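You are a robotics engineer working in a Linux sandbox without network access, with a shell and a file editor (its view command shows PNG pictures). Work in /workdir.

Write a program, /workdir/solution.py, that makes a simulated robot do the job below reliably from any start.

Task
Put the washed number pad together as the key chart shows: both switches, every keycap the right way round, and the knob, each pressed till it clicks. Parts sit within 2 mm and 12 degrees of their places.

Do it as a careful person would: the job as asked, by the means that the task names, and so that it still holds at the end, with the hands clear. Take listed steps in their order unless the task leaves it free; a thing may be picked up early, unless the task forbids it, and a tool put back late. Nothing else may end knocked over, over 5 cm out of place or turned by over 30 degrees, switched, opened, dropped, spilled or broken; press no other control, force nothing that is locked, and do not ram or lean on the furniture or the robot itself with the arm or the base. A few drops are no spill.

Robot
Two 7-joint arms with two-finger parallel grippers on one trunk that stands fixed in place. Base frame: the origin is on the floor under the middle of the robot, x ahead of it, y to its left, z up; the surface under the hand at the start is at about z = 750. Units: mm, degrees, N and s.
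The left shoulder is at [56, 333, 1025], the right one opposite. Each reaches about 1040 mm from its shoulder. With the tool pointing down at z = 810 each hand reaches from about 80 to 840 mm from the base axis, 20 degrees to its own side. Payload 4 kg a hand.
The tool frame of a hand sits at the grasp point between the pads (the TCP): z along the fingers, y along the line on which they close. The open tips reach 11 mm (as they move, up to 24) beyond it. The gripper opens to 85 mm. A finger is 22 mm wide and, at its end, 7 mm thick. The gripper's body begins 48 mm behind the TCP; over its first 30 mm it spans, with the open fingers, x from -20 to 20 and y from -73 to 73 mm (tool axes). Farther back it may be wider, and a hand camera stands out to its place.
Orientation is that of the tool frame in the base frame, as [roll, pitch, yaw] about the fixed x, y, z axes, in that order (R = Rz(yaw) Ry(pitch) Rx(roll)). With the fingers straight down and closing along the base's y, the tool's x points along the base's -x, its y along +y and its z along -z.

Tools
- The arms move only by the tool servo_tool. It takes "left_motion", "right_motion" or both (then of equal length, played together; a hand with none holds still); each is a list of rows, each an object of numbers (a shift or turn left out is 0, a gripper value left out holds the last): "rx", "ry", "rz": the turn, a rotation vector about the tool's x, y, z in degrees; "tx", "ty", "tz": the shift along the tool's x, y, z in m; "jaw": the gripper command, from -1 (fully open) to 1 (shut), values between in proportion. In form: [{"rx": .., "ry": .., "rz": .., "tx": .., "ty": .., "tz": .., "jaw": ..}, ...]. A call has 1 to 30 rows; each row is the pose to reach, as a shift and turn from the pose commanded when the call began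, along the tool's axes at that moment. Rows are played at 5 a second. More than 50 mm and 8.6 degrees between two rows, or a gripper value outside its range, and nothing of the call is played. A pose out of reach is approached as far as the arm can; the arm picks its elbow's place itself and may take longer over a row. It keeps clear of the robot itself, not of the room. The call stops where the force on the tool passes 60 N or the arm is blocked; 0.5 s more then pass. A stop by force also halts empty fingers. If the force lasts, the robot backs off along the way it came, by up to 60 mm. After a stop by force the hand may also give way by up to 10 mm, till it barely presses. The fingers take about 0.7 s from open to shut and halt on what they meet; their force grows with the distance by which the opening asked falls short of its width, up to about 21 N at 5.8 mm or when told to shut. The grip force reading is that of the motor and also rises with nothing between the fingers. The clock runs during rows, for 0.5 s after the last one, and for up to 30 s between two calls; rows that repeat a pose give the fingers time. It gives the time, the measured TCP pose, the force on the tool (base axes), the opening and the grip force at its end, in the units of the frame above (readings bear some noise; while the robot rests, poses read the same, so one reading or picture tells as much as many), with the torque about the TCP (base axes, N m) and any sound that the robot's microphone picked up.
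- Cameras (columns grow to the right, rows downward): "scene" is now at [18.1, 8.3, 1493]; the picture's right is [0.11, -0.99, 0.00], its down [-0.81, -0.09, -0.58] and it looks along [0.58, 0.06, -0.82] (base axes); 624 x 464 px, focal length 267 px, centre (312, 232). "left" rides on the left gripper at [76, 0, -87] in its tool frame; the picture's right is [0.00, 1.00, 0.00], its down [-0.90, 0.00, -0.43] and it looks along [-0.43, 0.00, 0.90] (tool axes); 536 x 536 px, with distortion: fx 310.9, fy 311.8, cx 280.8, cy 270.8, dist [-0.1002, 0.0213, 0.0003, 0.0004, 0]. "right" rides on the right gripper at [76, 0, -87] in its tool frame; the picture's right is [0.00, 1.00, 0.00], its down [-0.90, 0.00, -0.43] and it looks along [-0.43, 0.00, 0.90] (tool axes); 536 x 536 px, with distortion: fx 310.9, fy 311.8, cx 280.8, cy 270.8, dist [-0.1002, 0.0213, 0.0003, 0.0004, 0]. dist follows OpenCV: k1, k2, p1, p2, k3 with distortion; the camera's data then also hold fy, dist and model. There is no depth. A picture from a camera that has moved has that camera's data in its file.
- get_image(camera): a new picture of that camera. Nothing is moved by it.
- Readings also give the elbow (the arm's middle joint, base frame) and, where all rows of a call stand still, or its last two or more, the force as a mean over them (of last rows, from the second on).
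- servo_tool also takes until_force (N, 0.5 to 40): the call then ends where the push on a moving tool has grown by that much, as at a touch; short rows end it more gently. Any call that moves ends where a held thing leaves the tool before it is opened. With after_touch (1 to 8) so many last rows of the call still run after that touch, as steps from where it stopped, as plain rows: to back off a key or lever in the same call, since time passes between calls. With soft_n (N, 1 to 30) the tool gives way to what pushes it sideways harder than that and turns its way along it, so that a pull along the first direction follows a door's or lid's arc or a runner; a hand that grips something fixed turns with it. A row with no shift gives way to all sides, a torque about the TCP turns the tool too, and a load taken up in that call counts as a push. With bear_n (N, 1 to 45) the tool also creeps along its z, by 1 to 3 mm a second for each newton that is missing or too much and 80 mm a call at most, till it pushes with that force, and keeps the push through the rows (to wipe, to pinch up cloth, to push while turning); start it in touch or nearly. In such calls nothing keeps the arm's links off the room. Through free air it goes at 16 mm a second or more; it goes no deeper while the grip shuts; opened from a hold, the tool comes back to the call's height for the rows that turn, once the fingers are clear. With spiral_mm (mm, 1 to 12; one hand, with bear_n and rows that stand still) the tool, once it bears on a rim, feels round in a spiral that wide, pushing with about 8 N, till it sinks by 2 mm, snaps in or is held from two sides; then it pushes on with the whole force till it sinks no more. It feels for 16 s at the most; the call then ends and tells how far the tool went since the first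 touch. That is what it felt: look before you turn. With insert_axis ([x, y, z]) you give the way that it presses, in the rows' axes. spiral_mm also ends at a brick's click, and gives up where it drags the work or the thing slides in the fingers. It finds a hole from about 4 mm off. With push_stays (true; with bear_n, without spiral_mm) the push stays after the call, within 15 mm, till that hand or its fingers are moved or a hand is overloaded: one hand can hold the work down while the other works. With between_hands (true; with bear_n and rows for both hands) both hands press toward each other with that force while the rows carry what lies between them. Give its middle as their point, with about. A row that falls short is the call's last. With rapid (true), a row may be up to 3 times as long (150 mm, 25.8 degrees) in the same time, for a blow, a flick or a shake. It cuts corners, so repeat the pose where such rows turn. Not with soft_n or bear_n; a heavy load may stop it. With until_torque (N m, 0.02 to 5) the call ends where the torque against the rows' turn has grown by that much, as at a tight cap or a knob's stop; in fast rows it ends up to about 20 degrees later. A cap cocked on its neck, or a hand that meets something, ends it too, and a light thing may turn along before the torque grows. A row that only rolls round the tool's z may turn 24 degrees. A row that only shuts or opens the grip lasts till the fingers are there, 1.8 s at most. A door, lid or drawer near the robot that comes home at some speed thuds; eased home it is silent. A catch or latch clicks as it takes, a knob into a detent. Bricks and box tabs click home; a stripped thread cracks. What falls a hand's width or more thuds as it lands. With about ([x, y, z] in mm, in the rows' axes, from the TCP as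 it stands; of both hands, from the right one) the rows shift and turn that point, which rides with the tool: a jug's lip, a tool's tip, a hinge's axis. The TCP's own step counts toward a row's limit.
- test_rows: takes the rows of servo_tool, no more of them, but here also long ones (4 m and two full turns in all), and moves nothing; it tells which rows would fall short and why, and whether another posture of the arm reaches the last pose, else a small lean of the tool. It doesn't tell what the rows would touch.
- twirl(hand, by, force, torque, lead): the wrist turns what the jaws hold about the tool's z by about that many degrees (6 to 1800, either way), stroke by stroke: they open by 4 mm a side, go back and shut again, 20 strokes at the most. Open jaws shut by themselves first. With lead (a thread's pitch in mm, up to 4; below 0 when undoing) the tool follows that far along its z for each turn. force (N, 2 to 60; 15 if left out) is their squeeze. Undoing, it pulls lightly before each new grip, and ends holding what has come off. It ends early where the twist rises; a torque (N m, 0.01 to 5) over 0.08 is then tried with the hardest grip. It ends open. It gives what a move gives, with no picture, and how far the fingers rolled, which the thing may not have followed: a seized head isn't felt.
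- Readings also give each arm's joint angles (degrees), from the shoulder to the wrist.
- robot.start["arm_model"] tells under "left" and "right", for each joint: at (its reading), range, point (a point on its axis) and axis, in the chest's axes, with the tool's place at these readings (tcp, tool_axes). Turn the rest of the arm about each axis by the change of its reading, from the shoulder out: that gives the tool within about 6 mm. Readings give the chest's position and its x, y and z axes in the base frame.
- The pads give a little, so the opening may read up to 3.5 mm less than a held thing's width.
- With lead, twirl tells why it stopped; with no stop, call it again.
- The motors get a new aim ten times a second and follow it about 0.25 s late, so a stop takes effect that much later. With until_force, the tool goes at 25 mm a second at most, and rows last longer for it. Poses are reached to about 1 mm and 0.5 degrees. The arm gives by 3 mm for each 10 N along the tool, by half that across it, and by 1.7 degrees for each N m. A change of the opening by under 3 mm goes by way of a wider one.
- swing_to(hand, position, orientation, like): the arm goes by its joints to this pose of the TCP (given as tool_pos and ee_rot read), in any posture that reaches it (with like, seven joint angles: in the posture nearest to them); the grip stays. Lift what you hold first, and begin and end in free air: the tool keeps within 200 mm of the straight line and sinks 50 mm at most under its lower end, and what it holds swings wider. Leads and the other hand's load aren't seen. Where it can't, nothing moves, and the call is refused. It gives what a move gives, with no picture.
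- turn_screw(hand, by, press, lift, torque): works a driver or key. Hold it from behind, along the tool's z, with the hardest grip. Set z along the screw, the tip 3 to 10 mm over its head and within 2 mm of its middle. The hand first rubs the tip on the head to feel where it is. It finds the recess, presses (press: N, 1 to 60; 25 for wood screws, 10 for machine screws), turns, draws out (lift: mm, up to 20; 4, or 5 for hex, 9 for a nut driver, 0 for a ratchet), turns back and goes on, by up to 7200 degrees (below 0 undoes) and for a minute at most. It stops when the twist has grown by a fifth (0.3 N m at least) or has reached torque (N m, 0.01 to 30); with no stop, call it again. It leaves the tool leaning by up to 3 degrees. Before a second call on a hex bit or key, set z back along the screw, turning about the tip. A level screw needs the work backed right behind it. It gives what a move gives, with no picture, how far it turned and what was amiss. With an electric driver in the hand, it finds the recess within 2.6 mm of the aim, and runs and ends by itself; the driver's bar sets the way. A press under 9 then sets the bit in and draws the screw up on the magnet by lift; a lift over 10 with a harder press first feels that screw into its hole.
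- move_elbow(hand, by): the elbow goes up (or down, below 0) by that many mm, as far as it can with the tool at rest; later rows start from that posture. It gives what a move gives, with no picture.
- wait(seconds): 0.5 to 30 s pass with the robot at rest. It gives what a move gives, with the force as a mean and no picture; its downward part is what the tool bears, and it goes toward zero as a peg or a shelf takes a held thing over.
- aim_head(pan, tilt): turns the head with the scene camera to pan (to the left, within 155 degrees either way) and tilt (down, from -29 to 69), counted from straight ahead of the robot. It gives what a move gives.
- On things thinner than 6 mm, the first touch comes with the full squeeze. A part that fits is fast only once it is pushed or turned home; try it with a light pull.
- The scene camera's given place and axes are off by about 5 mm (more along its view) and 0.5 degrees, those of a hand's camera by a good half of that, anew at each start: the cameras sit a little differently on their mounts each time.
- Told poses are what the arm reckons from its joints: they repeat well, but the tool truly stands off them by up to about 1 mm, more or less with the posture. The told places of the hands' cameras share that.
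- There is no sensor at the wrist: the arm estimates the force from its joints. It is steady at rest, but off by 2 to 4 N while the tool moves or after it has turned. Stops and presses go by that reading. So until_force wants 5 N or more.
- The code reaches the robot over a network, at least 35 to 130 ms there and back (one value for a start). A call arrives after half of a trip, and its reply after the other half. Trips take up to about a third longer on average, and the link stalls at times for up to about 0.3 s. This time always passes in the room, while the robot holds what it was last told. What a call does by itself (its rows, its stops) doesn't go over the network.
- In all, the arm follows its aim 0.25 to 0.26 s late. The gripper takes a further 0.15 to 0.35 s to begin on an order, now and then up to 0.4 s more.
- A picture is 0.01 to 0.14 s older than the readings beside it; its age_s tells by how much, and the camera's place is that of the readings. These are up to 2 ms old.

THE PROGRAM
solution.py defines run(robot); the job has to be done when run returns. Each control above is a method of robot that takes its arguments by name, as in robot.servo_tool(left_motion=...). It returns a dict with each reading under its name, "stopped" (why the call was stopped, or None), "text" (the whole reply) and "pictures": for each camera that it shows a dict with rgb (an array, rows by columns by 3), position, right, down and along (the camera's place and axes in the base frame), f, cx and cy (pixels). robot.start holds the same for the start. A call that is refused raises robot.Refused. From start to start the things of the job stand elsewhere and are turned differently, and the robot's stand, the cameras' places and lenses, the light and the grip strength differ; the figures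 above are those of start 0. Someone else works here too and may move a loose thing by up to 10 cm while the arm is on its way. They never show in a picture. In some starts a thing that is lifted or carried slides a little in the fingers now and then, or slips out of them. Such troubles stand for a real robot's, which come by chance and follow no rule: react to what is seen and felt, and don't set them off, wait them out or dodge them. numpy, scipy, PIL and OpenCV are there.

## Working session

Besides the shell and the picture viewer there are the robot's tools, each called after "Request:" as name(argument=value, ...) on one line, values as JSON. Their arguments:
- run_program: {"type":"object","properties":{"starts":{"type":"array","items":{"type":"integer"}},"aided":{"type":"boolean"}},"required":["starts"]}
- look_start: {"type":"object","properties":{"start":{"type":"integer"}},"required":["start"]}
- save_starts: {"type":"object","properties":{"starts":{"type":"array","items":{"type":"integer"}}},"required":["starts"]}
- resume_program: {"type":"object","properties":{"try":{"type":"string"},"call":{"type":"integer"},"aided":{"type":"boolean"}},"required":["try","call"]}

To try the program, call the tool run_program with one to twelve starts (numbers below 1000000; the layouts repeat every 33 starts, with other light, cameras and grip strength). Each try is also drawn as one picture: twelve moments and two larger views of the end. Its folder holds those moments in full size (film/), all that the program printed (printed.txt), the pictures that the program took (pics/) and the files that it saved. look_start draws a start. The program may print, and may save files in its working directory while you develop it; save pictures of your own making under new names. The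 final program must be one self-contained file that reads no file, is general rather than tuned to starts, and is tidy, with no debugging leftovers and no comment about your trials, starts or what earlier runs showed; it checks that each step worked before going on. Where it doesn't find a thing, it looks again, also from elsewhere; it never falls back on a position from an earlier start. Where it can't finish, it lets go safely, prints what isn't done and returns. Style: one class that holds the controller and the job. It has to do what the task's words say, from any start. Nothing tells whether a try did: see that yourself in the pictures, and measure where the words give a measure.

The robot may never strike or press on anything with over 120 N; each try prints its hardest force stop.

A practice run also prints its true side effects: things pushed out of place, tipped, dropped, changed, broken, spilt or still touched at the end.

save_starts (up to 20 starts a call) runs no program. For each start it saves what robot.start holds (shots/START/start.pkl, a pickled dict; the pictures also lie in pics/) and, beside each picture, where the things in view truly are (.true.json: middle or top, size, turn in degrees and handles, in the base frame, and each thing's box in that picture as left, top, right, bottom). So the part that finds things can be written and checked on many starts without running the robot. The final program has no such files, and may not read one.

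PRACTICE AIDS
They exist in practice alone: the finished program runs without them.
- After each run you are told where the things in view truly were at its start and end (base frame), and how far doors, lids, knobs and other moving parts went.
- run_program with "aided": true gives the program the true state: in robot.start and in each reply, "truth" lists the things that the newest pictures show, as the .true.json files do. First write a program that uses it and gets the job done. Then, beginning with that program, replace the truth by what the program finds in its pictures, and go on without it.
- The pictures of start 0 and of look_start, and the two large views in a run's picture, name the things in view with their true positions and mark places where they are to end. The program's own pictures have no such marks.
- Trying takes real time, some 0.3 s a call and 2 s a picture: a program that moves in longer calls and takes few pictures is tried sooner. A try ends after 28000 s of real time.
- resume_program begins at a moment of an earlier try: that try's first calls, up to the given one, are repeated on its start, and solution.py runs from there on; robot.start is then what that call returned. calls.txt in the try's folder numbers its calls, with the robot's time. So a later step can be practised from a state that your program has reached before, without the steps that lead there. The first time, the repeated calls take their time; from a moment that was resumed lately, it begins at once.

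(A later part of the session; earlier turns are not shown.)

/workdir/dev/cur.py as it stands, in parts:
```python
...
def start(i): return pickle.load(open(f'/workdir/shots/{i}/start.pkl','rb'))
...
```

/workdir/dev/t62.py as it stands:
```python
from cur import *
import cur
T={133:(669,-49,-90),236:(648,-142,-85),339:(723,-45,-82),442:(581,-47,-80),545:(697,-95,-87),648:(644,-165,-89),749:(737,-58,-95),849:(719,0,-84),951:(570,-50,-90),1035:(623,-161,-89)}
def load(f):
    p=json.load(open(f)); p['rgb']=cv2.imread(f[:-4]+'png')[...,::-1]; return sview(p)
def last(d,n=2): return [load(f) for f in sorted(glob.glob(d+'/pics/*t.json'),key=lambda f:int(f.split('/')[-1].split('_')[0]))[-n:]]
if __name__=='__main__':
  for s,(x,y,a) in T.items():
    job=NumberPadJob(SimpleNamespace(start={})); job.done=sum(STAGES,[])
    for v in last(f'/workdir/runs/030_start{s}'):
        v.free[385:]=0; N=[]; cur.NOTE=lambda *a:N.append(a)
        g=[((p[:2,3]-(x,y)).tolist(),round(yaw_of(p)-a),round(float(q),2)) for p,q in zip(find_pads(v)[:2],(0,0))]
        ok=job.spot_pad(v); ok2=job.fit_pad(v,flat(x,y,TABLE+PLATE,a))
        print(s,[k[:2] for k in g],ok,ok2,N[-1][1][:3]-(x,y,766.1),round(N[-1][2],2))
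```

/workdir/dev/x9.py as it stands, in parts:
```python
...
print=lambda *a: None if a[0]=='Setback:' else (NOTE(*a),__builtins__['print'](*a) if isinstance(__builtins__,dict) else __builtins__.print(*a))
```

Request:
run_program(starts=[1122,1157,1192,1227,1262,1297,1334,1372,1412,1447], aided=false)

```text
start 1122: the program ran to its end; ended at 548 s after 473 calls; force stops 0; side effects: none; picture: runs/032_start1122/film.png
truly, at the start (base frame, mm): number pad middle [585.0, 46.0, 763.0], turned -87.0 degrees; loose key switch middle [642.0, -42.0, 758.0], turned -72.0 degrees; loose key switch middle [536.0, -85.0, 758.0], turned -88.0 degrees; lock keycap middle [629.0, 229.0, 755.0], turned 150.0 degrees; divide keycap middle [647.0, 169.0, 755.0], turned -57.0 degrees; times keycap middle [436.0, -23.0, 755.0], turned 116.0 degrees; minus keycap middle [596.0, 181.0, 755.0], turned -80.0 degrees; seven keycap middle [420.0, 134.0, 755.0], turned -76.0 degrees; eight keycap middle [496.0, 291.0, 755.0], turned 84.0 degrees; nine keycap middle [486.0, -40.0, 755.0], turned -171.0 degrees; plus keycap middle [430.0, -165.0, 755.0], turned 18.0 degrees; four keycap middle [420.0, 195.0, 755.0], turned -82.0 degrees; five keycap middle [587.0, -58.0, 755.0], turned -79.0 degrees; six keycap middle [458.0, 168.0, 755.0], turned -165.0 degrees; one keycap middle [425.0, -71.0, 755.0], turned 49.0 degrees; two keycap middle [498.0, 167.0, 755.0], turned 53.0 degrees
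truly, at the end (base frame, mm): number pad middle [585.0, 46.0, 763.0], turned -87.0 degrees; lock keycap middle [609.0, 75.0, 778.0], turned -87.0 degrees; divide keycap middle [610.0, 56.0, 778.0], turned -86.0 degrees; times keycap middle [611.0, 37.0, 778.0], turned -86.0 degrees; minus keycap middle [612.0, 18.0, 778.0], turned -87.0 degrees; seven keycap middle [590.0, 74.0, 778.0], turned -87.0 degrees; eight keycap middle [591.0, 55.0, 778.0], turned -87.0 degrees; nine keycap middle [592.0, 36.0, 778.0], turned -87.0 degrees; plus keycap middle [583.0, 17.0, 778.0], turned -89.0 degrees; four keycap middle [571.0, 73.0, 778.0], turned -88.0 degrees; five keycap middle [572.0, 54.0, 778.0], turned -86.0 degrees; six keycap middle [573.0, 35.0, 778.0], turned -87.0 degrees; one keycap middle [552.0, 73.0, 778.0], turned -87.0 degrees; two keycap middle [553.0, 53.0, 778.0], turned -87.0 degrees; three keycap middle [554.0, 34.0, 778.0], turned -88.0 degrees; enter keycap middle [545.0, 15.0, 778.0], turned -87.0 degrees
All parts have clicked home.

start 1157: the program ran to its end; ended at 680 s after 534 calls; force stops 0; side effects: none; picture: runs/032_start1157/film.png
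truly, at the start (base frame, mm): number pad middle [635.0, -39.0, 763.0], turned -94.0 degrees; loose key switch middle [659.0, -143.0, 758.0], turned 153.0 degrees; loose key switch middle [510.0, -168.0, 758.0], turned -76.0 degrees; lock keycap middle [540.0, 47.0, 755.0], turned -23.0 degrees; divide keycap middle [706.0, 190.0, 755.0], turned -166.0 degrees; times keycap middle [499.0, -117.0, 755.0], turned -102.0 degrees; minus keycap middle [669.0, 68.0, 755.0], turned 171.0 degrees; seven keycap middle [584.0, 148.0, 755.0], turned -64.0 degrees; eight keycap middle [467.0, 76.0, 755.0], turned 35.0 degrees; nine keycap middle [614.0, -143.0, 755.0], turned -154.0 degrees; plus keycap middle [475.0, -237.0, 755.0], turned -112.0 degrees; four keycap middle [544.0, 118.0, 755.0], turned 5.0 degrees; five keycap middle [758.0, -62.0, 755.0], turned -172.0 degrees; six keycap middle [612.0, 72.0, 755.0], turned -91.0 degrees; one keycap middle [565.0, -115.0, 755.0], turned 168.0 degrees; two keycap middle [624.0, 116.0, 755.0], turned 158.0 degrees
truly, at the end (base frame, mm): number pad middle [635.0, -38.0, 763.0], turned -93.0 degrees; lock keycap middle [662.0, -11.0, 778.0], turned -93.0 degrees; divide keycap middle [661.0, -30.0, 778.0], turned -92.0 degrees; times keycap middle [659.0, -49.0, 778.0], turned -93.0 degrees; minus keycap middle [658.0, -68.0, 778.0], turned -93.0 degrees; seven keycap middle [643.0, -10.0, 778.0], turned -93.0 degrees; eight keycap middle [642.0, -29.0, 778.0], turned -94.0 degrees; nine keycap middle [640.0, -48.0, 778.0], turned -94.0 degrees; plus keycap middle [630.0, -67.0, 778.0], turned -92.0 degrees; four keycap middle [624.0, -9.0, 778.0], turned -94.0 degrees; six keycap middle [621.0, -47.0, 778.0], turned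 -93.0 degrees; one keycap middle [605.0, -8.0, 778.0], turned -93.0 degrees; two keycap middle [604.0, -27.0, 778.0], turned -93.0 degrees; three keycap middle [602.0, -46.0, 778.0], turned -94.0 degrees; enter keycap middle [592.0, -64.0, 778.0], turned -93.0 degrees; zero keycap middle [585.0, -16.0, 778.0], turned -92.0 degrees
Setback: lost on the way
Setback: lost on the way
All parts have clicked home.

start 1192: the program ran to its end; ended at 544 s after 476 calls; force stops 0; side effects: none; picture: runs/032_start1192/film.png
truly, at the start (base frame, mm): number pad middle [620.0, -100.0, 763.0], turned -90.0 degrees; loose key switch middle [555.0, -207.0, 758.0], turned -91.0 degrees; loose key switch middle [493.0, -281.0, 758.0], turned -80.0 degrees; lock keycap middle [681.0, 52.0, 755.0], turned 171.0 degrees; divide keycap middle [570.0, 88.0, 755.0], turned 82.0 degrees; times keycap middle [620.0, -201.0, 755.0], turned 91.0 degrees; minus keycap middle [581.0, -4.0, 755.0], turned -69.0 degrees; seven keycap middle [506.0, -199.0, 755.0], turned 130.0 degrees; eight keycap middle [477.0, 70.0, 755.0], turned -128.0 degrees; nine keycap middle [561.0, -172.0, 755.0], turned -116.0 degrees; plus keycap middle [483.0, -334.0, 755.0], turned -83.0 degrees; four keycap middle [500.0, -26.0, 755.0], turned -123.0 degrees; five keycap middle [676.0, -228.0, 755.0], turned -121.0 degrees; six keycap middle [580.0, 46.0, 755.0], turned 167.0 degrees; one keycap middle [539.0, -272.0, 755.0], turned -138.0 degrees; two keycap middle [542.0, 17.0, 755.0], turned -78.0 degrees
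truly, at the end (base frame, mm): number pad middle [620.0, -100.0, 763.0], turned -90.0 degrees; lock keycap middle [645.0, -71.0, 778.0], turned -90.0 degrees; times keycap middle [645.0, -110.0, 778.0], turned -90.0 degrees; minus keycap middle [645.0, -129.0, 778.0], turned -90.0 degrees; seven keycap middle [626.0, -71.0, 778.0], turned -90.0 degrees; nine keycap middle [626.0, -110.0, 778.0], turned -90.0 degrees; plus keycap middle [617.0, -129.0, 778.0], turned -89.0 degrees; four keycap middle [607.0, -72.0, 778.0], turned -89.0 degrees; two keycap middle [588.0, -91.0, 778.0], turned -90.0 degrees; three keycap middle [588.0, -110.0, 778.0], turned -90.0 degrees; enter keycap middle [579.0, -129.0, 778.0], turned -90.0 degrees; zero keycap middle [569.0, -81.0, 778.0], turned -90.0 degrees; point keycap middle [569.0, -110.0, 778.0], turned -89.0 degrees; volume knob middle [671.0, -126.0, 776.0], turned 136.0 degrees; key chart middle [649.0, -390.0, 865.0], turned -90.0 degrees
All parts have clicked home.

start 1227: the program ran to its end; ended at 671 s after 531 calls; force stops 0; side effects: none; picture: runs/032_start1227/film.png
truly, at the start (base frame, mm): number pad middle [660.0, 44.0, 763.0], turned -95.0 degrees; loose key switch middle [767.0, 75.0, 758.0], turned -95.0 degrees; loose key switch middle [558.0, 2.0, 758.0], turned -69.0 degrees; lock keycap middle [730.0, 151.0, 755.0], turned 176.0 degrees; divide keycap middle [713.0, 218.0, 755.0], turned -106.0 degrees; times keycap middle [650.0, -73.0, 755.0], turned -159.0 degrees; minus keycap middle [672.0, 155.0, 755.0], turned -91.0 degrees; seven keycap middle [543.0, 101.0, 755.0], turned -122.0 degrees; eight keycap middle [525.0, 247.0, 755.0], turned 115.0 degrees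; nine keycap middle [586.0, -33.0, 755.0], turned 179.0 degrees; plus keycap middle [503.0, -35.0, 755.0], turned -9.0 degrees; four keycap middle [659.0, 240.0, 755.0], turned -62.0 degrees; five keycap middle [725.0, -79.0, 755.0], turned 76.0 degrees; six keycap middle [614.0, 195.0, 755.0], turned -120.0 degrees; one keycap middle [586.0, -77.0, 755.0], turned 8.0 degrees; two keycap middle [609.0, 151.0, 755.0], turned 110.0 degrees
truly, at the end (base frame, mm): number pad middle [660.0, 44.0, 763.0], turned -95.0 degrees; lock keycap middle [688.0, 70.0, 778.0], turned -97.0 degrees; divide keycap middle [686.0, 51.0, 778.0], turned -95.0 degrees; times keycap middle [684.0, 32.0, 778.0], turned -94.0 degrees; minus keycap middle [683.0, 13.0, 778.0], turned -96.0 degrees; seven keycap middle [669.0, 71.0, 778.0], turned -95.0 degrees; eight keycap middle [667.0, 52.0, 778.0], turned -95.0 degrees; nine keycap middle [666.0, 33.0, 778.0], turned -95.0 degrees; plus keycap middle [654.0, 15.0, 778.0], turned -96.0 degrees; four keycap middle [650.0, 73.0, 778.0], turned -95.0 degrees; five keycap middle [648.0, 54.0, 778.0], turned -96.0 degrees; six keycap middle [647.0, 35.0, 778.0], turned -96.0 degrees; one keycap middle [631.0, 75.0, 778.0], turned -96.0 degrees; two keycap middle [629.0, 56.0, 778.0], turned -96.0 degrees; three keycap middle [628.0, 37.0, 778.0], turned -96.0 degrees; enter keycap middle [616.0, 19.0, 778.0], turned -92.0 degrees
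Setback: not where it was seen
Setback: not where it was seen
Setback: not where it was seen
Setback: not where it was seen
All parts have clicked home.

start 1262: the program ran to its end; ended at 582 s after 510 calls; force stops 0; side effects: none; picture: runs/032_start1262/film.png
truly, at the start (base frame, mm): number pad middle [565.0, -137.0, 763.0], turned -87.0 degrees; loose key switch middle [592.0, -230.0, 758.0], turned -75.0 degrees; loose key switch middle [423.0, -313.0, 758.0], turned -84.0 degrees; lock keycap middle [642.0, 13.0, 755.0], turned -154.0 degrees; divide keycap middle [646.0, 79.0, 755.0], turned -99.0 degrees; times keycap middle [455.0, -233.0, 755.0], turned -112.0 degrees; minus keycap middle [662.0, -70.0, 755.0], turned -82.0 degrees; seven keycap middle [426.0, -70.0, 755.0], turned -104.0 degrees; eight keycap middle [440.0, -25.0, 755.0], turned 54.0 degrees; nine keycap middle [516.0, -235.0, 755.0], turned 173.0 degrees; plus keycap middle [540.0, -292.0, 755.0], turned -101.0 degrees; four keycap middle [484.0, -1.0, 755.0], turned 73.0 degrees; five keycap middle [672.0, -176.0, 755.0], turned -74.0 degrees; six keycap middle [528.0, -22.0, 755.0], turned 147.0 degrees; one keycap middle [427.0, -188.0, 755.0], turned 154.0 degrees; two keycap middle [485.0, -43.0, 755.0], turned -74.0 degrees
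truly, at the end (base frame, mm): number pad middle [565.0, -137.0, 763.0], turned -87.0 degrees; loose key switch middle [589.0, -107.0, 769.0], turned -87.0 degrees; lock keycap middle [589.0, -107.0, 778.0], turned -88.0 degrees; divide keycap middle [590.0, -126.0, 778.0], turned -88.0 degrees; times keycap middle [591.0, -145.0, 778.0], turned -85.0 degrees; minus keycap middle [592.0, -164.0, 778.0], turned -87.0 degrees; seven keycap middle [570.0, -108.0, 778.0], turned -87.0 degrees; plus keycap middle [563.0, -166.0, 778.0], turned -86.0 degrees; four keycap middle [551.0, -109.0, 778.0], turned -88.0 degrees; five keycap middle [552.0, -128.0, 778.0], turned -88.0 degrees; six keycap middle [553.0, -147.0, 778.0], turned -86.0 degrees; one keycap middle [532.0, -110.0, 778.0], turned -85.0 degrees; two keycap middle [533.0, -129.0, 778.0], turned -86.0 degrees; three keycap middle [534.0, -148.0, 778.0], turned -87.0 degrees; enter keycap middle [525.0, -168.0, 778.0], turned -87.0 degrees; zero keycap middle [513.0, -121.0, 778.0], turned -87.0 degrees
Setback: not gripped
Setback: lost on the way
All parts have clicked home.

start 1297: the program ran to its end; ended at 566 s after 479 calls; force stops 0; side effects: none; picture: runs/032_start1297/film.png
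truly, at the start (base frame, mm): number pad middle [623.0, -3.0, 763.0], turned -93.0 degrees; loose key switch middle [732.0, -40.0, 758.0], turned -61.0 degrees; loose key switch middle [522.0, -184.0, 758.0], turned -107.0 degrees; lock keycap middle [703.0, 144.0, 755.0], turned 157.0 degrees; divide keycap middle [654.0, 133.0, 755.0], turned -117.0 degrees; times keycap middle [483.0, -101.0, 755.0], turned 42.0 degrees; minus keycap middle [624.0, 75.0, 755.0], turned -179.0 degrees; seven keycap middle [499.0, 93.0, 755.0], turned -56.0 degrees; eight keycap middle [612.0, 196.0, 755.0], turned 11.0 degrees; nine keycap middle [499.0, -49.0, 755.0], turned -178.0 degrees; plus keycap middle [494.0, -250.0, 755.0], turned 51.0 degrees; four keycap middle [542.0, 208.0, 755.0], turned -160.0 degrees; five keycap middle [701.0, -84.0, 755.0], turned -78.0 degrees; six keycap middle [557.0, 139.0, 755.0], turned -112.0 degrees; one keycap middle [613.0, -126.0, 755.0], turned 148.0 degrees; two keycap middle [570.0, 84.0, 755.0], turned -107.0 degrees
truly, at the end (base frame, mm): number pad middle [623.0, -3.0, 763.0], turned -92.0 degrees; lock keycap middle [649.0, 25.0, 778.0], turned -92.0 degrees; divide keycap middle [648.0, 6.0, 778.0], turned -93.0 degrees; times keycap middle [648.0, -13.0, 778.0], turned -94.0 degrees; minus keycap middle [647.0, -32.0, 778.0], turned -92.0 degrees; seven keycap middle [630.0, 26.0, 778.0], turned -93.0 degrees; eight keycap middle [629.0, 7.0, 778.0], turned -92.0 degrees; nine keycap middle [629.0, -12.0, 778.0], turned -93.0 degrees; plus keycap middle [618.0, -31.0, 778.0], turned -97.0 degrees; four keycap middle [611.0, 26.0, 778.0], turned -92.0 degrees; five keycap middle [610.0, 7.0, 778.0], turned -92.0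 degrees; six keycap middle [610.0, -12.0, 778.0], turned -94.0 degrees; two keycap middle [591.0, 8.0, 778.0], turned -93.0 degrees; three keycap middle [590.0, -11.0, 778.0], turned -95.0 degrees; enter keycap middle [580.0, -29.0, 778.0], turned -93.0 degrees; zero keycap middle [573.0, 19.0, 778.0], turned -92.0 degrees
All parts have clicked home.

start 1334: the program ran to its end; ended at 23 s after 23 calls; force stops 0; side effects: none; picture: runs/032_start1334/film.png
truly, at the start (base frame, mm): number pad middle [719.0, 54.0, 763.0], turned -86.0 degrees; loose key switch middle [766.0, -64.0, 758.0], turned 67.0 degrees; loose key switch middle [562.0, -143.0, 758.0], turned -23.0 degrees; lock keycap middle [797.0, 201.0, 755.0], turned 169.0 degrees; divide keycap middle [665.0, 246.0, 755.0], turned -107.0 degrees; times keycap middle [575.0, -69.0, 755.0], turned -164.0 degrees; minus keycap middle [730.0, 135.0, 755.0], turned -52.0 degrees; seven keycap middle [620.0, 146.0, 755.0], turned 24.0 degrees; eight keycap middle [574.0, 167.0, 755.0], turned 14.0 degrees; nine keycap middle [591.0, -15.0, 755.0], turned -179.0 degrees; plus keycap middle [585.0, -205.0, 755.0], turned -142.0 degrees; four keycap middle [629.0, 206.0, 755.0], turned -85.0 degrees; five keycap middle [884.0, 85.0, 755.0], turned 48.0 degrees; six keycap middle [790.0, 132.0, 755.0], turned -98.0 degrees; one keycap middle [686.0, -80.0, 755.0], turned -135.0 degrees; two keycap middle [740.0, 203.0, 755.0], turned -155.0 degrees
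truly, at the end (base frame, mm): number pad middle [719.0, 54.0, 763.0], turned -86.0 degrees; loose key switch middle [766.0, -64.0, 758.0], turned 67.0 degrees; lock keycap middle [797.0, 201.0, 755.0], turned 169.0 degrees; divide keycap middle [665.0, 246.0, 755.0], turned -107.0 degrees; seven keycap middle [620.0, 146.0, 755.0], turned 24.0 degrees; eight keycap middle [574.0, 167.0, 755.0], turned 14.0 degrees; nine keycap middle [591.0, -15.0, 755.0], turned -179.0 degrees; plus keycap middle [585.0, -205.0, 755.0], turned -142.0 degrees; four keycap middle [629.0, 206.0, 755.0], turned -85.0 degrees; one keycap middle [686.0, -80.0, 755.0], turned -135.0 degrees; two keycap middle [740.0, 203.0, 755.0], turned -155.0 degrees; three keycap middle [747.0, 275.0, 755.0], turned 12.0 degrees; enter keycap middle [611.0, -328.0, 755.0], turned -50.0 degrees; zero keycap middle [603.0, 48.0, 755.0], turned 165.0 degrees; point keycap middle [667.0, 145.0, 755.0], turned 39.0 degrees; volume knob middle [701.0, 291.0, 758.0], turned -139.0 degrees
Setback: the arm does not get out of the way
Setback: the arm does not get out of the way
Setback: the arm does not get out of the way
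Setback: the arm does not get out of the way
Setback: the arm does not get out of the way
Setback: the arm does not get out of the way
Stopped: too many setbacks. Not mounted: switch under Num, switch under Enter, Num, Enter, 7, 3, ., /, +, *, -, 8, 9, 4, 5, 6, 1, 2, 0, knob
Setback: the arm does not get out of the way

start 1372: the program ran to its end; ended at 718 s after 565 calls; force stops 0; side effects: none; picture: runs/032_start1372/film.png
truly, at the start (base frame, mm): number pad middle [622.0, -56.0, 763.0], turned -84.0 degrees; loose key switch middle [689.0, -148.0, 758.0], turned -93.0 degrees; loose key switch middle [591.0, -149.0, 758.0], turned -66.0 degrees; lock keycap middle [791.0, -23.0, 755.0], turned 139.0 degrees; divide keycap middle [492.0, 235.0, 755.0], turned -103.0 degrees; times keycap middle [471.0, -174.0, 755.0], turned -175.0 degrees; minus keycap middle [677.0, 65.0, 755.0], turned 24.0 degrees; seven keycap middle [469.0, 31.0, 755.0], turned 120.0 degrees; eight keycap middle [478.0, 79.0, 755.0], turned -144.0 degrees; nine keycap middle [591.0, -199.0, 755.0], turned 170.0 degrees; plus keycap middle [498.0, -239.0, 755.0], turned -81.0 degrees; four keycap middle [552.0, 108.0, 755.0], turned 74.0 degrees; five keycap middle [650.0, -175.0, 755.0], turned -6.0 degrees; six keycap middle [600.0, 58.0, 755.0], turned -3.0 degrees; one keycap middle [538.0, -195.0, 755.0], turned 173.0 degrees; two keycap middle [611.0, 93.0, 755.0], turned -86.0 degrees
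truly, at the end (base frame, mm): number pad middle [622.0, -56.0, 763.0], turned -84.0 degrees; loose key switch middle [644.0, -25.0, 769.0], turned -84.0 degrees; lock keycap middle [644.0, -25.0, 778.0], turned -83.0 degrees; divide keycap middle [646.0, -44.0, 778.0], turned -84.0 degrees; times keycap middle [648.0, -63.0, 778.0], turned -84.0 degrees; minus keycap middle [650.0, -82.0, 778.0], turned -82.0 degrees; seven keycap middle [625.0, -27.0, 778.0], turned -84.0 degrees; nine keycap middle [629.0, -65.0, 778.0], turned -84.0 degrees; plus keycap middle [622.0, -85.0, 778.0], turned -84.0 degrees; four keycap middle [606.0, -29.0, 778.0], turned -84.0 degrees; five keycap middle [608.0, -48.0, 778.0], turned -85.0 degrees; six keycap middle [610.0, -67.0, 778.0], turned -84.0 degrees; two keycap middle [589.0, -50.0, 778.0], turned -83.0 degrees; three keycap middle [592.0, -69.0, 778.0], turned -84.0 degrees; enter keycap middle [584.0, -89.0, 778.0], turned -84.0 degrees; zero keycap middle [570.0, -43.0, 778.0], turned -84.0 degrees
Setback: lost on the way
Setback: lost on the way
All parts have clicked home.

start 1412: the program ran to its end; ended at 574 s after 496 calls; force stops 0; side effects: none; picture: runs/032_start1412/film.png
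truly, at the start (base frame, mm): number pad middle [739.0, -140.0, 763.0], turned -90.0 degrees; loose key switch middle [636.0, -203.0, 758.0], turned -77.0 degrees; loose key switch middle [581.0, -250.0, 758.0], turned -94.0 degrees; lock keycap middle [783.0, -39.0, 755.0], turned -151.0 degrees; divide keycap middle [594.0, 34.0, 755.0], turned -54.0 degrees; times keycap middle [597.0, -176.0, 755.0], turned -121.0 degrees; minus keycap middle [743.0, -55.0, 755.0], turned -55.0 degrees; seven keycap middle [567.0, -60.0, 755.0], turned -115.0 degrees; eight keycap middle [646.0, 61.0, 755.0], turned 26.0 degrees; nine keycap middle [634.0, -241.0, 755.0], turned 167.0 degrees; plus keycap middle [557.0, -336.0, 755.0], turned -13.0 degrees; four keycap middle [574.0, -16.0, 755.0], turned -117.0 degrees; five keycap middle [711.0, -258.0, 755.0], turned -72.0 degrees; six keycap middle [617.0, -66.0, 755.0], turned -82.0 degrees; one keycap middle [617.0, -283.0, 755.0], turned 159.0 degrees; two keycap middle [704.0, -3.0, 755.0], turned 131.0 degrees
truly, at the end (base frame, mm): number pad middle [739.0, -140.0, 763.0], turned -90.0 degrees; times keycap middle [764.0, -150.0, 778.0], turned -90.0 degrees; nine keycap middle [745.0, -150.0, 778.0], turned -86.0 degrees; plus keycap middle [735.0, -169.0, 778.0], turned -85.0 degrees; five keycap middle [726.0, -131.0, 778.0], turned -90.0 degrees; one keycap middle [707.0, -112.0, 778.0], turned -89.0 degrees; three keycap middle [707.0, -150.0, 778.0], turned -90.0 degrees; enter keycap middle [697.0, -169.0, 778.0], turned -90.0 degrees; zero keycap middle [688.0, -121.0, 778.0], turned -90.0 degrees; point keycap middle [688.0, -149.0, 778.0], turned -93.0 degrees; volume knob middle [790.0, -167.0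, 776.0], turned -154.0 degrees; key chart middle [743.0, -436.0, 865.0], turned -89.0 degrees
Setback: not gripped
Setback: not where it was seen
All parts have clicked home.

start 1447: the program ran to its end; ended at 889 s after 629 calls; force stops 0; side effects: none; picture: runs/032_start1447/film.png
truly, at the start (base frame, mm): number pad middle [715.0, 52.0, 763.0], turned -90.0 degrees; loose key switch middle [592.0, -2.0, 758.0], turned -103.0 degrees; loose key switch middle [638.0, -75.0, 758.0], turned -119.0 degrees; lock keycap middle [611.0, 80.0, 755.0], turned -176.0 degrees; divide keycap middle [715.0, 155.0, 755.0], turned -73.0 degrees; times keycap middle [522.0, -31.0, 755.0], turned -63.0 degrees; minus keycap middle [671.0, 152.0, 755.0], turned -175.0 degrees; seven keycap middle [539.0, 112.0, 755.0], turned 157.0 degrees; eight keycap middle [629.0, 280.0, 755.0], turned -10.0 degrees; nine keycap middle [680.0, -56.0, 755.0], turned 168.0 degrees; plus keycap middle [572.0, -129.0, 755.0], turned -73.0 degrees; four keycap middle [514.0, 164.0, 755.0], turned -102.0 degrees; five keycap middle [738.0, -71.0, 755.0], turned 41.0 degrees; six keycap middle [641.0, 215.0, 755.0], turned -121.0 degrees; one keycap middle [537.0, -84.0, 755.0], turned 176.0 degrees; two keycap middle [597.0, 141.0, 755.0], turned 146.0 degrees
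truly, at the end (base frame, mm): number pad middle [715.0, 52.0, 763.0], turned -90.0 degrees; lock keycap middle [741.0, 81.0, 778.0], turned -90.0 degrees; divide keycap middle [741.0, 62.0, 778.0], turned -90.0 degrees; times keycap middle [741.0, 43.0, 778.0], turned -91.0 degrees; minus keycap middle [741.0, 24.0, 778.0], turned -89.0 degrees; seven keycap middle [722.0, 81.0, 778.0], turned -89.0 degrees; eight keycap middle [722.0, 62.0, 778.0], turned -90.0 degrees; nine keycap middle [722.0, 43.0, 778.0], turned -90.0 degrees; plus keycap middle [712.0, 24.0, 778.0], turned -90.0 degrees; four keycap middle [703.0, 81.0, 778.0], turned -90.0 degrees; five keycap middle [703.0, 62.0, 778.0], turned -89.0 degrees; six keycap middle [703.0, 43.0, 778.0], turned -90.0 degrees; one keycap middle [684.0, 81.0, 778.0], turned -90.0 degrees; two keycap middle [684.0, 62.0, 778.0], turned -90.0 degrees; three keycap middle [684.0, 43.0, 778.0], turned -90.0 degrees; enter keycap middle [674.0, 24.0, 778.0], turned -90.0 degrees
Setback: lost on the way
Setback: something is under the fingers
Setback: not gripped
Setback: not where it was seen
Setback: lost on the way
All parts have clicked home.
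```

```bash
cd /workdir; cut -c1-600 runs/032_start1334/calls.txt | head -40; ls runs/032_start1334 runs/032_start1334/pics
```

```text
1 4.7 s servo_tool
2 5.8 s servo_tool
3 8.4 s servo_tool
4 9.1 s servo_tool
5 9.9 s servo_tool
6 10.6 s servo_tool
7 11.4 s servo_tool
8 12.1 s servo_tool
9 12.9 s servo_tool
10 13.6 s servo_tool
11 14.4 s servo_tool
12 15.2 s servo_tool
13 15.9 s servo_tool
14 16.7 s servo_tool
15 17.4 s servo_tool
16 18.2 s servo_tool
17 18.9 s servo_tool
18 19.7 s servo_tool
19 20.4 s servo_tool
20 21.2 s servo_tool
21 21.9 s servo_tool
22 22.7 s servo_tool
23 23.4 s servo_tool
runs/032_start1334:
calls.txt
film
film.png
pics
printed.txt
solution.py

runs/032_start1334/pics:
000_left.json
000_left.png
000_right.json
000_right.png
000_scene.json
000_scene.png
```

View /workdir/runs/032_start1334/film.png

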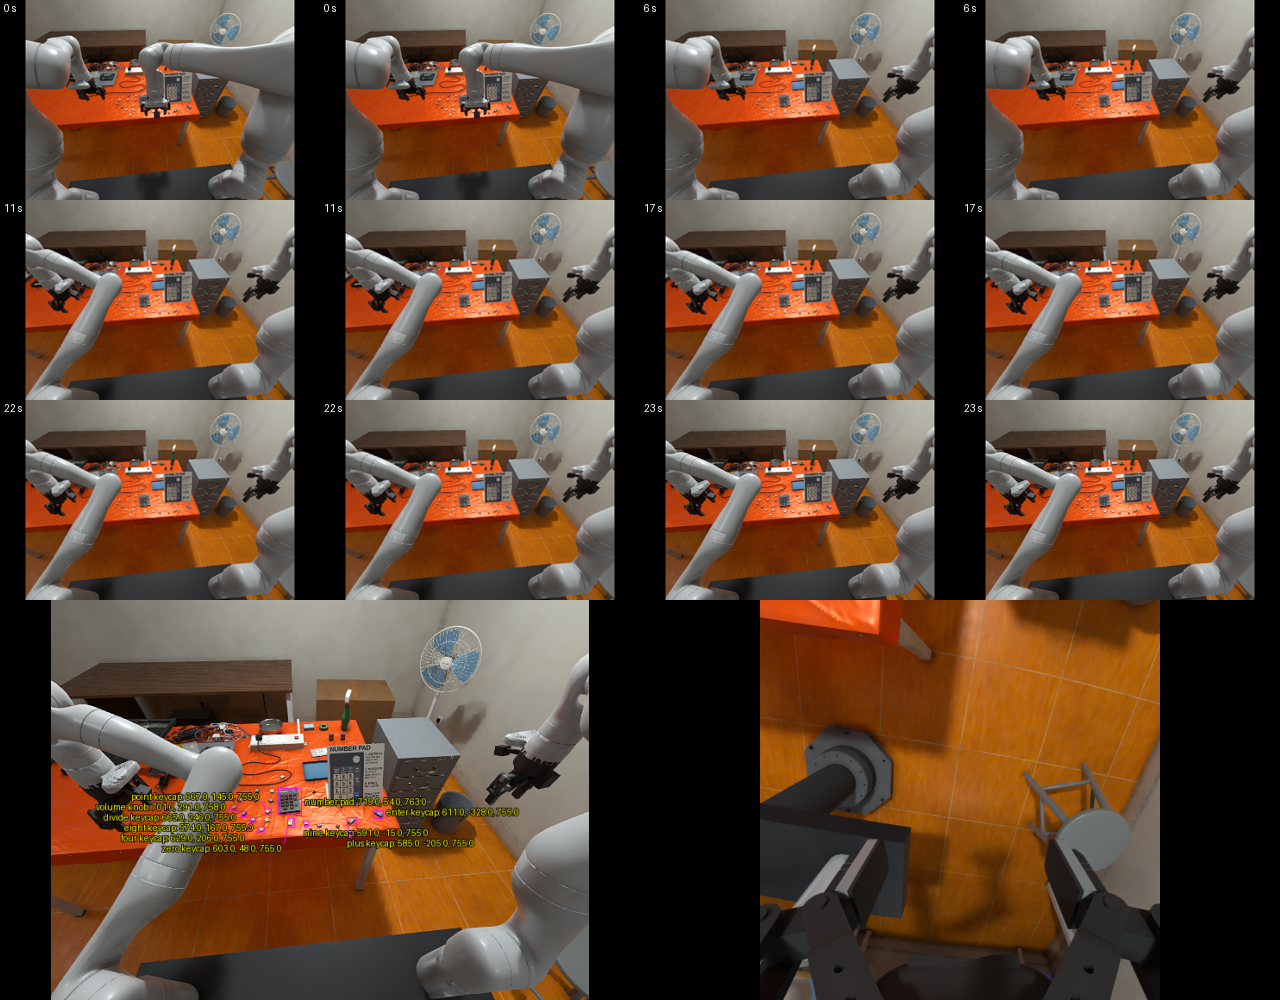

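```bash
cd /workdir/dev; export OMP_NUM_THREADS=1; cat t61.py; timeout 500 python3 t61.py 032
```

```text
from t62 import *
cur.NOTE=lambda *a:None
ims=[]
for d in sorted(glob.glob(f'/workdir/runs/{sys.argv[1]}*'),key=lambda d:int(d.split('start')[1])):
    job=NumberPadJob(SimpleNamespace(start={})); job.done=sum(STAGES,[]); R={}; K=[]; model=job.pad_model(); mis=[]
    for v in last(d):
        v.free[385:]=0; F=[]
        for g in find_pads(v):
            if apart(g,v.camera)>140: continue
            for s in ((0,0),(6,0),(-6,0),(0,6),(0,-6)):
                if any(f.misfit<0.13 for f in F): break
                f=fit(v,model,g@flat(*s,0),(8,8,0,0,0,8),(8,6,6,4,3,2),tile=96,fine=1,level=13,even=100)
                for _ in range(3): f=fit(v,model,f.pose,(4,4,4,0,0,3),(3,2,1,0,0),tile=24,fine=3,level=13)
                F.append(f)
        f=min(F,key=lambda f:f.misfit); job.pad=f.pose; mis.append(round(f.misfit,2))
        for k in list(CHART)+['knob']:
            g=job.site(k,habit_of(k).seat)
            f=fit(v,[solid_of(k)],g,(2,2,0,0,0,10*(k!='knob')),(1,1,0,0,0,0),level=size_of(k)[2])
            R.setdefault(k,[]).append(six(inv(g)@f.pose)[[0,1,5]])
        eye=apply(inv(g),v.camera[:3,3]); K.append(eye[:2]/(eye[2]-12))
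        im=sample(v,apply(job.pad,grid(np.arange(-55,55,.45),np.arange(75,-75,-.45),16)))
    M={k:np.mean(x,0) for k,x in R.items()}
    dz=float(np.dot(R['knob'][0][:2]-R['knob'][1][:2],K[1]-K[0])/np.sum((K[1]-K[0])**2))
    print(d[14:],mis,'worst cap shift %.1f mm, turn %.1f deg; knob shift %.1f, height %+.1f'%(max(np.hypot(*M[k][:2]) for k in CHART),max(abs(M[k][2]) for k in CHART),np.hypot(*M['knob'][:2]),dz),flush=True)
    ims.append(np.clip(im*1.2,0,255).astype(np.uint8)[...,::-1])
mosaic(ims,5 if len(ims)<11 else 6)
032_start1122 [0.1, 0.08] worst cap shift 0.2 mm, turn 1.6 deg; knob shift 0.2, height +0.6
032_start1157 [0.1, 0.08] worst cap shift 0.1 mm, turn 1.6 deg; knob shift 0.2, height +0.7
032_start1192 [0.09, 0.07] worst cap shift 0.2 mm, turn 3.7 deg; knob shift 0.3, height +0.8
032_start1227 [0.6, 0.13] worst cap shift 1.8 mm, turn 4.0 deg; knob shift 1.7, height -1.9
032_start1262 [0.07, 0.06] worst cap shift 0.1 mm, turn 2.0 deg; knob shift 0.2, height +0.7
032_start1297 [0.12, 0.09] worst cap shift 0.3 mm, turn 4.4 deg; knob shift 0.1, height +0.3Traceback (most recent call last):
  File "/workdir/dev/t61.py", line 15, in <module>
    f=min(F,key=lambda f:f.misfit); job.pad=f.pose; mis.append(round(f.misfit,2))
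ValueError: min() iterable argument is empty
```

Request:
save_starts(starts=[1334])

```text
shots/1334: start.pkl, pics/000_scene.true.json, pics/000_right.true.json, pics/000_left.true.json
```

```bash
cd /workdir; python3 - <<'E'
import pickle,glob,numpy as np
fs=sorted(glob.glob('shots/*/start.pkl'),key=lambda f:int(f.split('/')[1]))
print(len(fs))
for f in fs:
    s=pickle.load(open(f,'rb'))
    n=int(f.split('/')[1])
    print(n,n%33,np.round(s['left_tool_pos']),np.round(s['left_joint angles']),np.round(s['right_tool_pos']),np.round(s['right_joint angles']))
s=pickle.load(open('shots/1334/start.pkl','rb'))
print(s['text']); print([ (j['range']) for j in s['arm_model']['left']['joints']] if 'joints' in s['arm_model']['left'] else s['arm_model']['left'])
E
cat build.sh; cat dev/x9.py | head -80; ls dev/x*.py
```

```text
34
0 0 [ 430.  333. 1073.] [-55.  36. -95.  91.  36.  92. 140.] [ 375.  -27. 1068.] [ 40.  18.  -5.  81.   2.  81. 135.]
1 1 [ 509.  367. 1039.] [  20.   22.   38.   84.  -14.   78. -162.] [ 514. -176.  993.] [ -8.  33. -45.  82.  23.  75. 142.]
2 2 [ 537.  324. 1007.] [-28.  33. -49.  81.  25.  78. 158.] [ 440. -134. 1077.] [  0.  20. -39.  81.  13.  83. 141.]
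3 3 [ 459.  291. 1061.] [-40.  26. -70.  88.  25.  83. 150.] [ 448. -105. 1097.] [ 15.  20. -23.  74.   8.  87. 143.]
4 4 [ 497.  220. 1063.] [-19.  28. -54.  78.  22.  85. 146.] [ 483. -248. 1048.] [-27.  28. -60.  84.  24.  82. 147.]
5 5 [ 511.  187. 1013.] [-12.  32. -49.  81.  24.  78. 142.] [ 425. -176. 1081.] [-12.  17. -46.  86.  12.  83. 145.]
6 6 [ 436.  324. 1088.] [  61.   24.   88.   91.  -24.   88. -152.] [ 373.  -49. 1087.] [ 34.  15. -10.  81.   3.  84. 136.]
7 7 [ 471.  271. 1057.] [ -9.  16. -23.  86.   6.  78. 166.] [ 512. -181. 1031.] [ -8.  30. -45.  78.  21.  80. 144.]
8 8 [ 510.  186. 1047.] [-10.  30. -47.  76.  22.  83. 144.] [ 465. -282. 1051.] [-41.  36. -82.  88.  35.  87. 138.]
9 9 [ 494.  317. 1071.] [-40.  34. -75.  80.  33.  90. 148.] [ 518. -165.  997.] [ -6.  33. -45.  80.  23.  76. 141.]
10 10 [ 469.  275. 1087.] [137. -43.  81.  85.  43. 100. 130.] [ 443. -120. 1067.] [  4.  22. -37.  81.  13.  82. 140.]
11 11 [ 524.  143. 1025.] [  1.  32. -37.  74.  19.  81. 143.] [ 418. -191. 1100.] [-17.  15. -50.  85.  12.  85. 147.]
12 12 [ 443.  120. 1055.] [  6.  21. -32.  83.  11.  80. 141.] [ 499. -215.  993.] [-18.  31. -52.  87.  25.  74. 143.]
13 13 [ 412.  204. 1086.] [-30.  19. -67.  88.  18.  84. 142.] [ 426. -174. 1059.] [-11.  18. -46.  89.  13.  79. 144.]
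14 14 [ 487.  339. 1030.] [  44.   28.   70.   90.  -27.   81. -151.] [ 451.  -90. 1054.] [ 18.  22. -20.  79.   8.  80. 142.]
15 15 [ 524.  344. 1018.] [  30.   28.   50.   84.  -21.   78. -159.] [538. -78. 991.] [ 13.  37. -27.  69.  16.  78. 140.]
16 16 [ 485.  245. 1076.] [-22.  24. -50.  80.  18.  85. 152.] [ 449.  -99. 1080.] [ 16.  21. -23.  76.   8.  85. 142.]
17 17 [ 491.  233. 1031.] [-10.  23. -33.  85.  12.  76. 156.] [ 509. -189. 1025.] [-11.  30. -48.  80.  22.  79. 144.]
18 18 [ 454.  299. 1089.] [-44.  27. -75.  84.  26.  88. 150.] [ 455.  -67. 1006.] [ 20.  26. -22.  82.  10.  74. 138.]
19 19 [ 469.  274. 1092.] [137. -42.  81.  84.  43. 100. 130.] [ 448. -100. 1088.] [ 15.  21. -24.  75.   8.  86. 142.]
20 20 [ 516.  402. 1017.] [  23.   27.   50.   85.  -21.   77. -152.] [ 455.  -64. 1093.] [ 24.  24. -16.  69.   6.  88. 141.]
21 21 [ 527.  134. 1024.] [  1.  33. -39.  72.  20.  81. 142.] [ 454. -298. 1050.] [-45.  36. -86.  90.  36.  88. 138.]
22 22 [ 507.  197. 1031.] [-13.  30. -48.  80.  22.  80. 144.] [ 463. -285. 1068.] [-41.  33. -81.  86.  33.  89. 141.]
23 23 [ 506.  198. 1033.] [ -8.  27. -38.  80.  16.  78. 150.] [ 500. -214. 1015.] [-18.  31. -53.  84.  25.  78. 143.]
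24 24 [ 518.  353. 1018.] [  23.   24.   40.   85.  -16.   76. -162.] [ 532. -110. 1000.] [  8.  34. -31.  72.  17.  78. 142.]
25 25 [ 486.  244. 1063.] [-18.  23. -45.  82.  16.  82. 154.] [ 446. -114. 1100.] [  8.  20. -32.  75.  11.  88. 141.]
26 26 [ 436.  145. 1065.] [  8.  17. -24.  85.   7.  80. 147.] [ 497. -221. 1030.] [-23.  33. -62.  83.  29.  82. 140.]
27 27 [521. 388. 991.] [  34.   36.   70.   88.  -35.   80. -141.] [ 436. -148. 1062.] [ -3.  19. -41.  85.  13.  80. 142.]
28 28 [ 508.  382. 1072.] [  33.   28.   66.   80.  -26.   88. -149.] [ 455.  -66. 1065.] [ 23.  24. -17.  74.   7.  83. 141.]
29 29 [ 500.  211. 1034.] [ -8.  25. -36.  82.  15.  78. 152.] [ 414. -200. 1092.] [-30.  22. -72.  87.  20.  86. 138.]
30 30 [ 495.  224. 1020.] [ -8.  24. -32.  85.  13.  75. 155.] [ 487. -242. 1044.] [-28.  30. -64.  84.  27.  83. 143.]
31 31 [ 512.  182. 1036.] [ -2.  27. -32.  78.  14.  80. 150.] [ 492. -230.  990.] [-24.  33. -60.  89.  29.  75. 140.]
32 32 [ 470.  273. 1062.] [-22.  19. -42.  86.  13.  80. 160.] [ 464. -580. 1041.] [ -11.   25.   33.   79.  -14.   80. -136.]
1334 14 [ 533.  330. 1002.] [  32.   30.   53.   85.  -24.   77. -158.] [ 375.  -26. 1022.] [ 42.  19.  -3.  88.   1.  73. 135.]
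time_s: 0.0
left_tool_pos: [533.3, 329.6, 1002.3]
left_ee_rot: [-180.0, 0.0, 180.0]
left_wrist_force: [0.0, 0.0, 0.0]
left_wrist_torque: [0.0, 0.0, 0.0]
left_width: 85.3
left_finger_force: 0.0
left_joint angles: [32.3, 30.3, 52.6, 84.7, -24.3, 76.9, -157.9]
left_elbow: [248.1, 221.0, 1384.8]
right_tool_pos: [375.0, -26.4, 1022.3]
right_ee_rot: [-180.0, 0.0, 180.0]
right_wrist_force: [0.0, 0.0, 0.0]
right_wrist_torque: [0.0, 0.0, 0.0]
right_width: 85.3
right_finger_force: 0.1
right_joint angles: [41.6, 19.0, -3.1, 87.8, 1.0, 73.2, 135.3]
right_elbow: [166.1, -242.9, 1423.1]
chest position: [-0.0, 0.0, 1024.7]
chest axes: [[1.0, -0.0002, 0.0], [0.0002, 1.0, 0.0], [0.0, 0.0, 1.0]]
head pan, tilt: [-5.7, 46.9]
{'at': [32.27, 30.33, 52.6, 84.73, -24.3, 76.92, -157.94], 'range': [[-175.0, 175.0], [-126.0, 126.0], [-175.0, 175.0], [2.0, 145.0], [-175.0, 175.0], [-117.0, 117.0], [-175.0, 175.0]], 'point': [[60.0, 330.0, -128.4], [62.9, 334.5, 0.0], [156.1, 283.2, 181.6], [247.5, 220.9, 360.6], [437.4, 291.5, 310.9], [533.1, 330.0, 287.0], [533.2, 329.9, 119.5]], 'axis': [[0.0, 0.0, -1.0], [0.5339, 0.8456, 0.0], [0.4269, -0.2696, 0.8632], [-0.2555, 0.8797, 0.4011], [0.903, 0.3654, -0.2261], [-0.3751, 0.927, 0.0003], [0.0001, 0.0003, -1.0]], 'slides': [False, False, False, False, False, False, False], 'tcp': [533.2, 329.9, -22.5], 'tool_axes': [[-1.0, 0.0005, -0.0001], [0.0005, 1.0, 0.0003], [0.0001, 0.0003, -1.0]]}
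#!/bin/bash
cd /workdir; cat src/p[0-9]*.py dev/wrap.py $1 > solution.py; python3 -m pyflakes solution.py 2>/dev/null | grep -v redefinition; python3 -c "import solution"
def EXPERIMENT(job):
    pick=job.pick; todo={1:(40,-50,10),8:(-60,30,-15),15:(19,3,0),18:(5,70,20)}
    def p(grip):
        h=pick(grip)
        if len(job.done) in todo:
            x,y,a=todo.pop(len(job.done)); NOTE('== SHIFT',x,y,a); job.pad=job.pad@flat(x,y,0,a)
        return h
    job.pick=p; job.run()
print=lambda *a: None if a[0]=='Setback:' else (NOTE(*a),__builtins__['print'](*a) if isinstance(__builtins__,dict) else __builtins__.print(*a))
dev/x1.py
dev/x2.py
dev/x3.py
dev/x4.py
dev/x5.py
dev/x6.py
dev/x7.py
dev/x8.py
dev/x9.py
```

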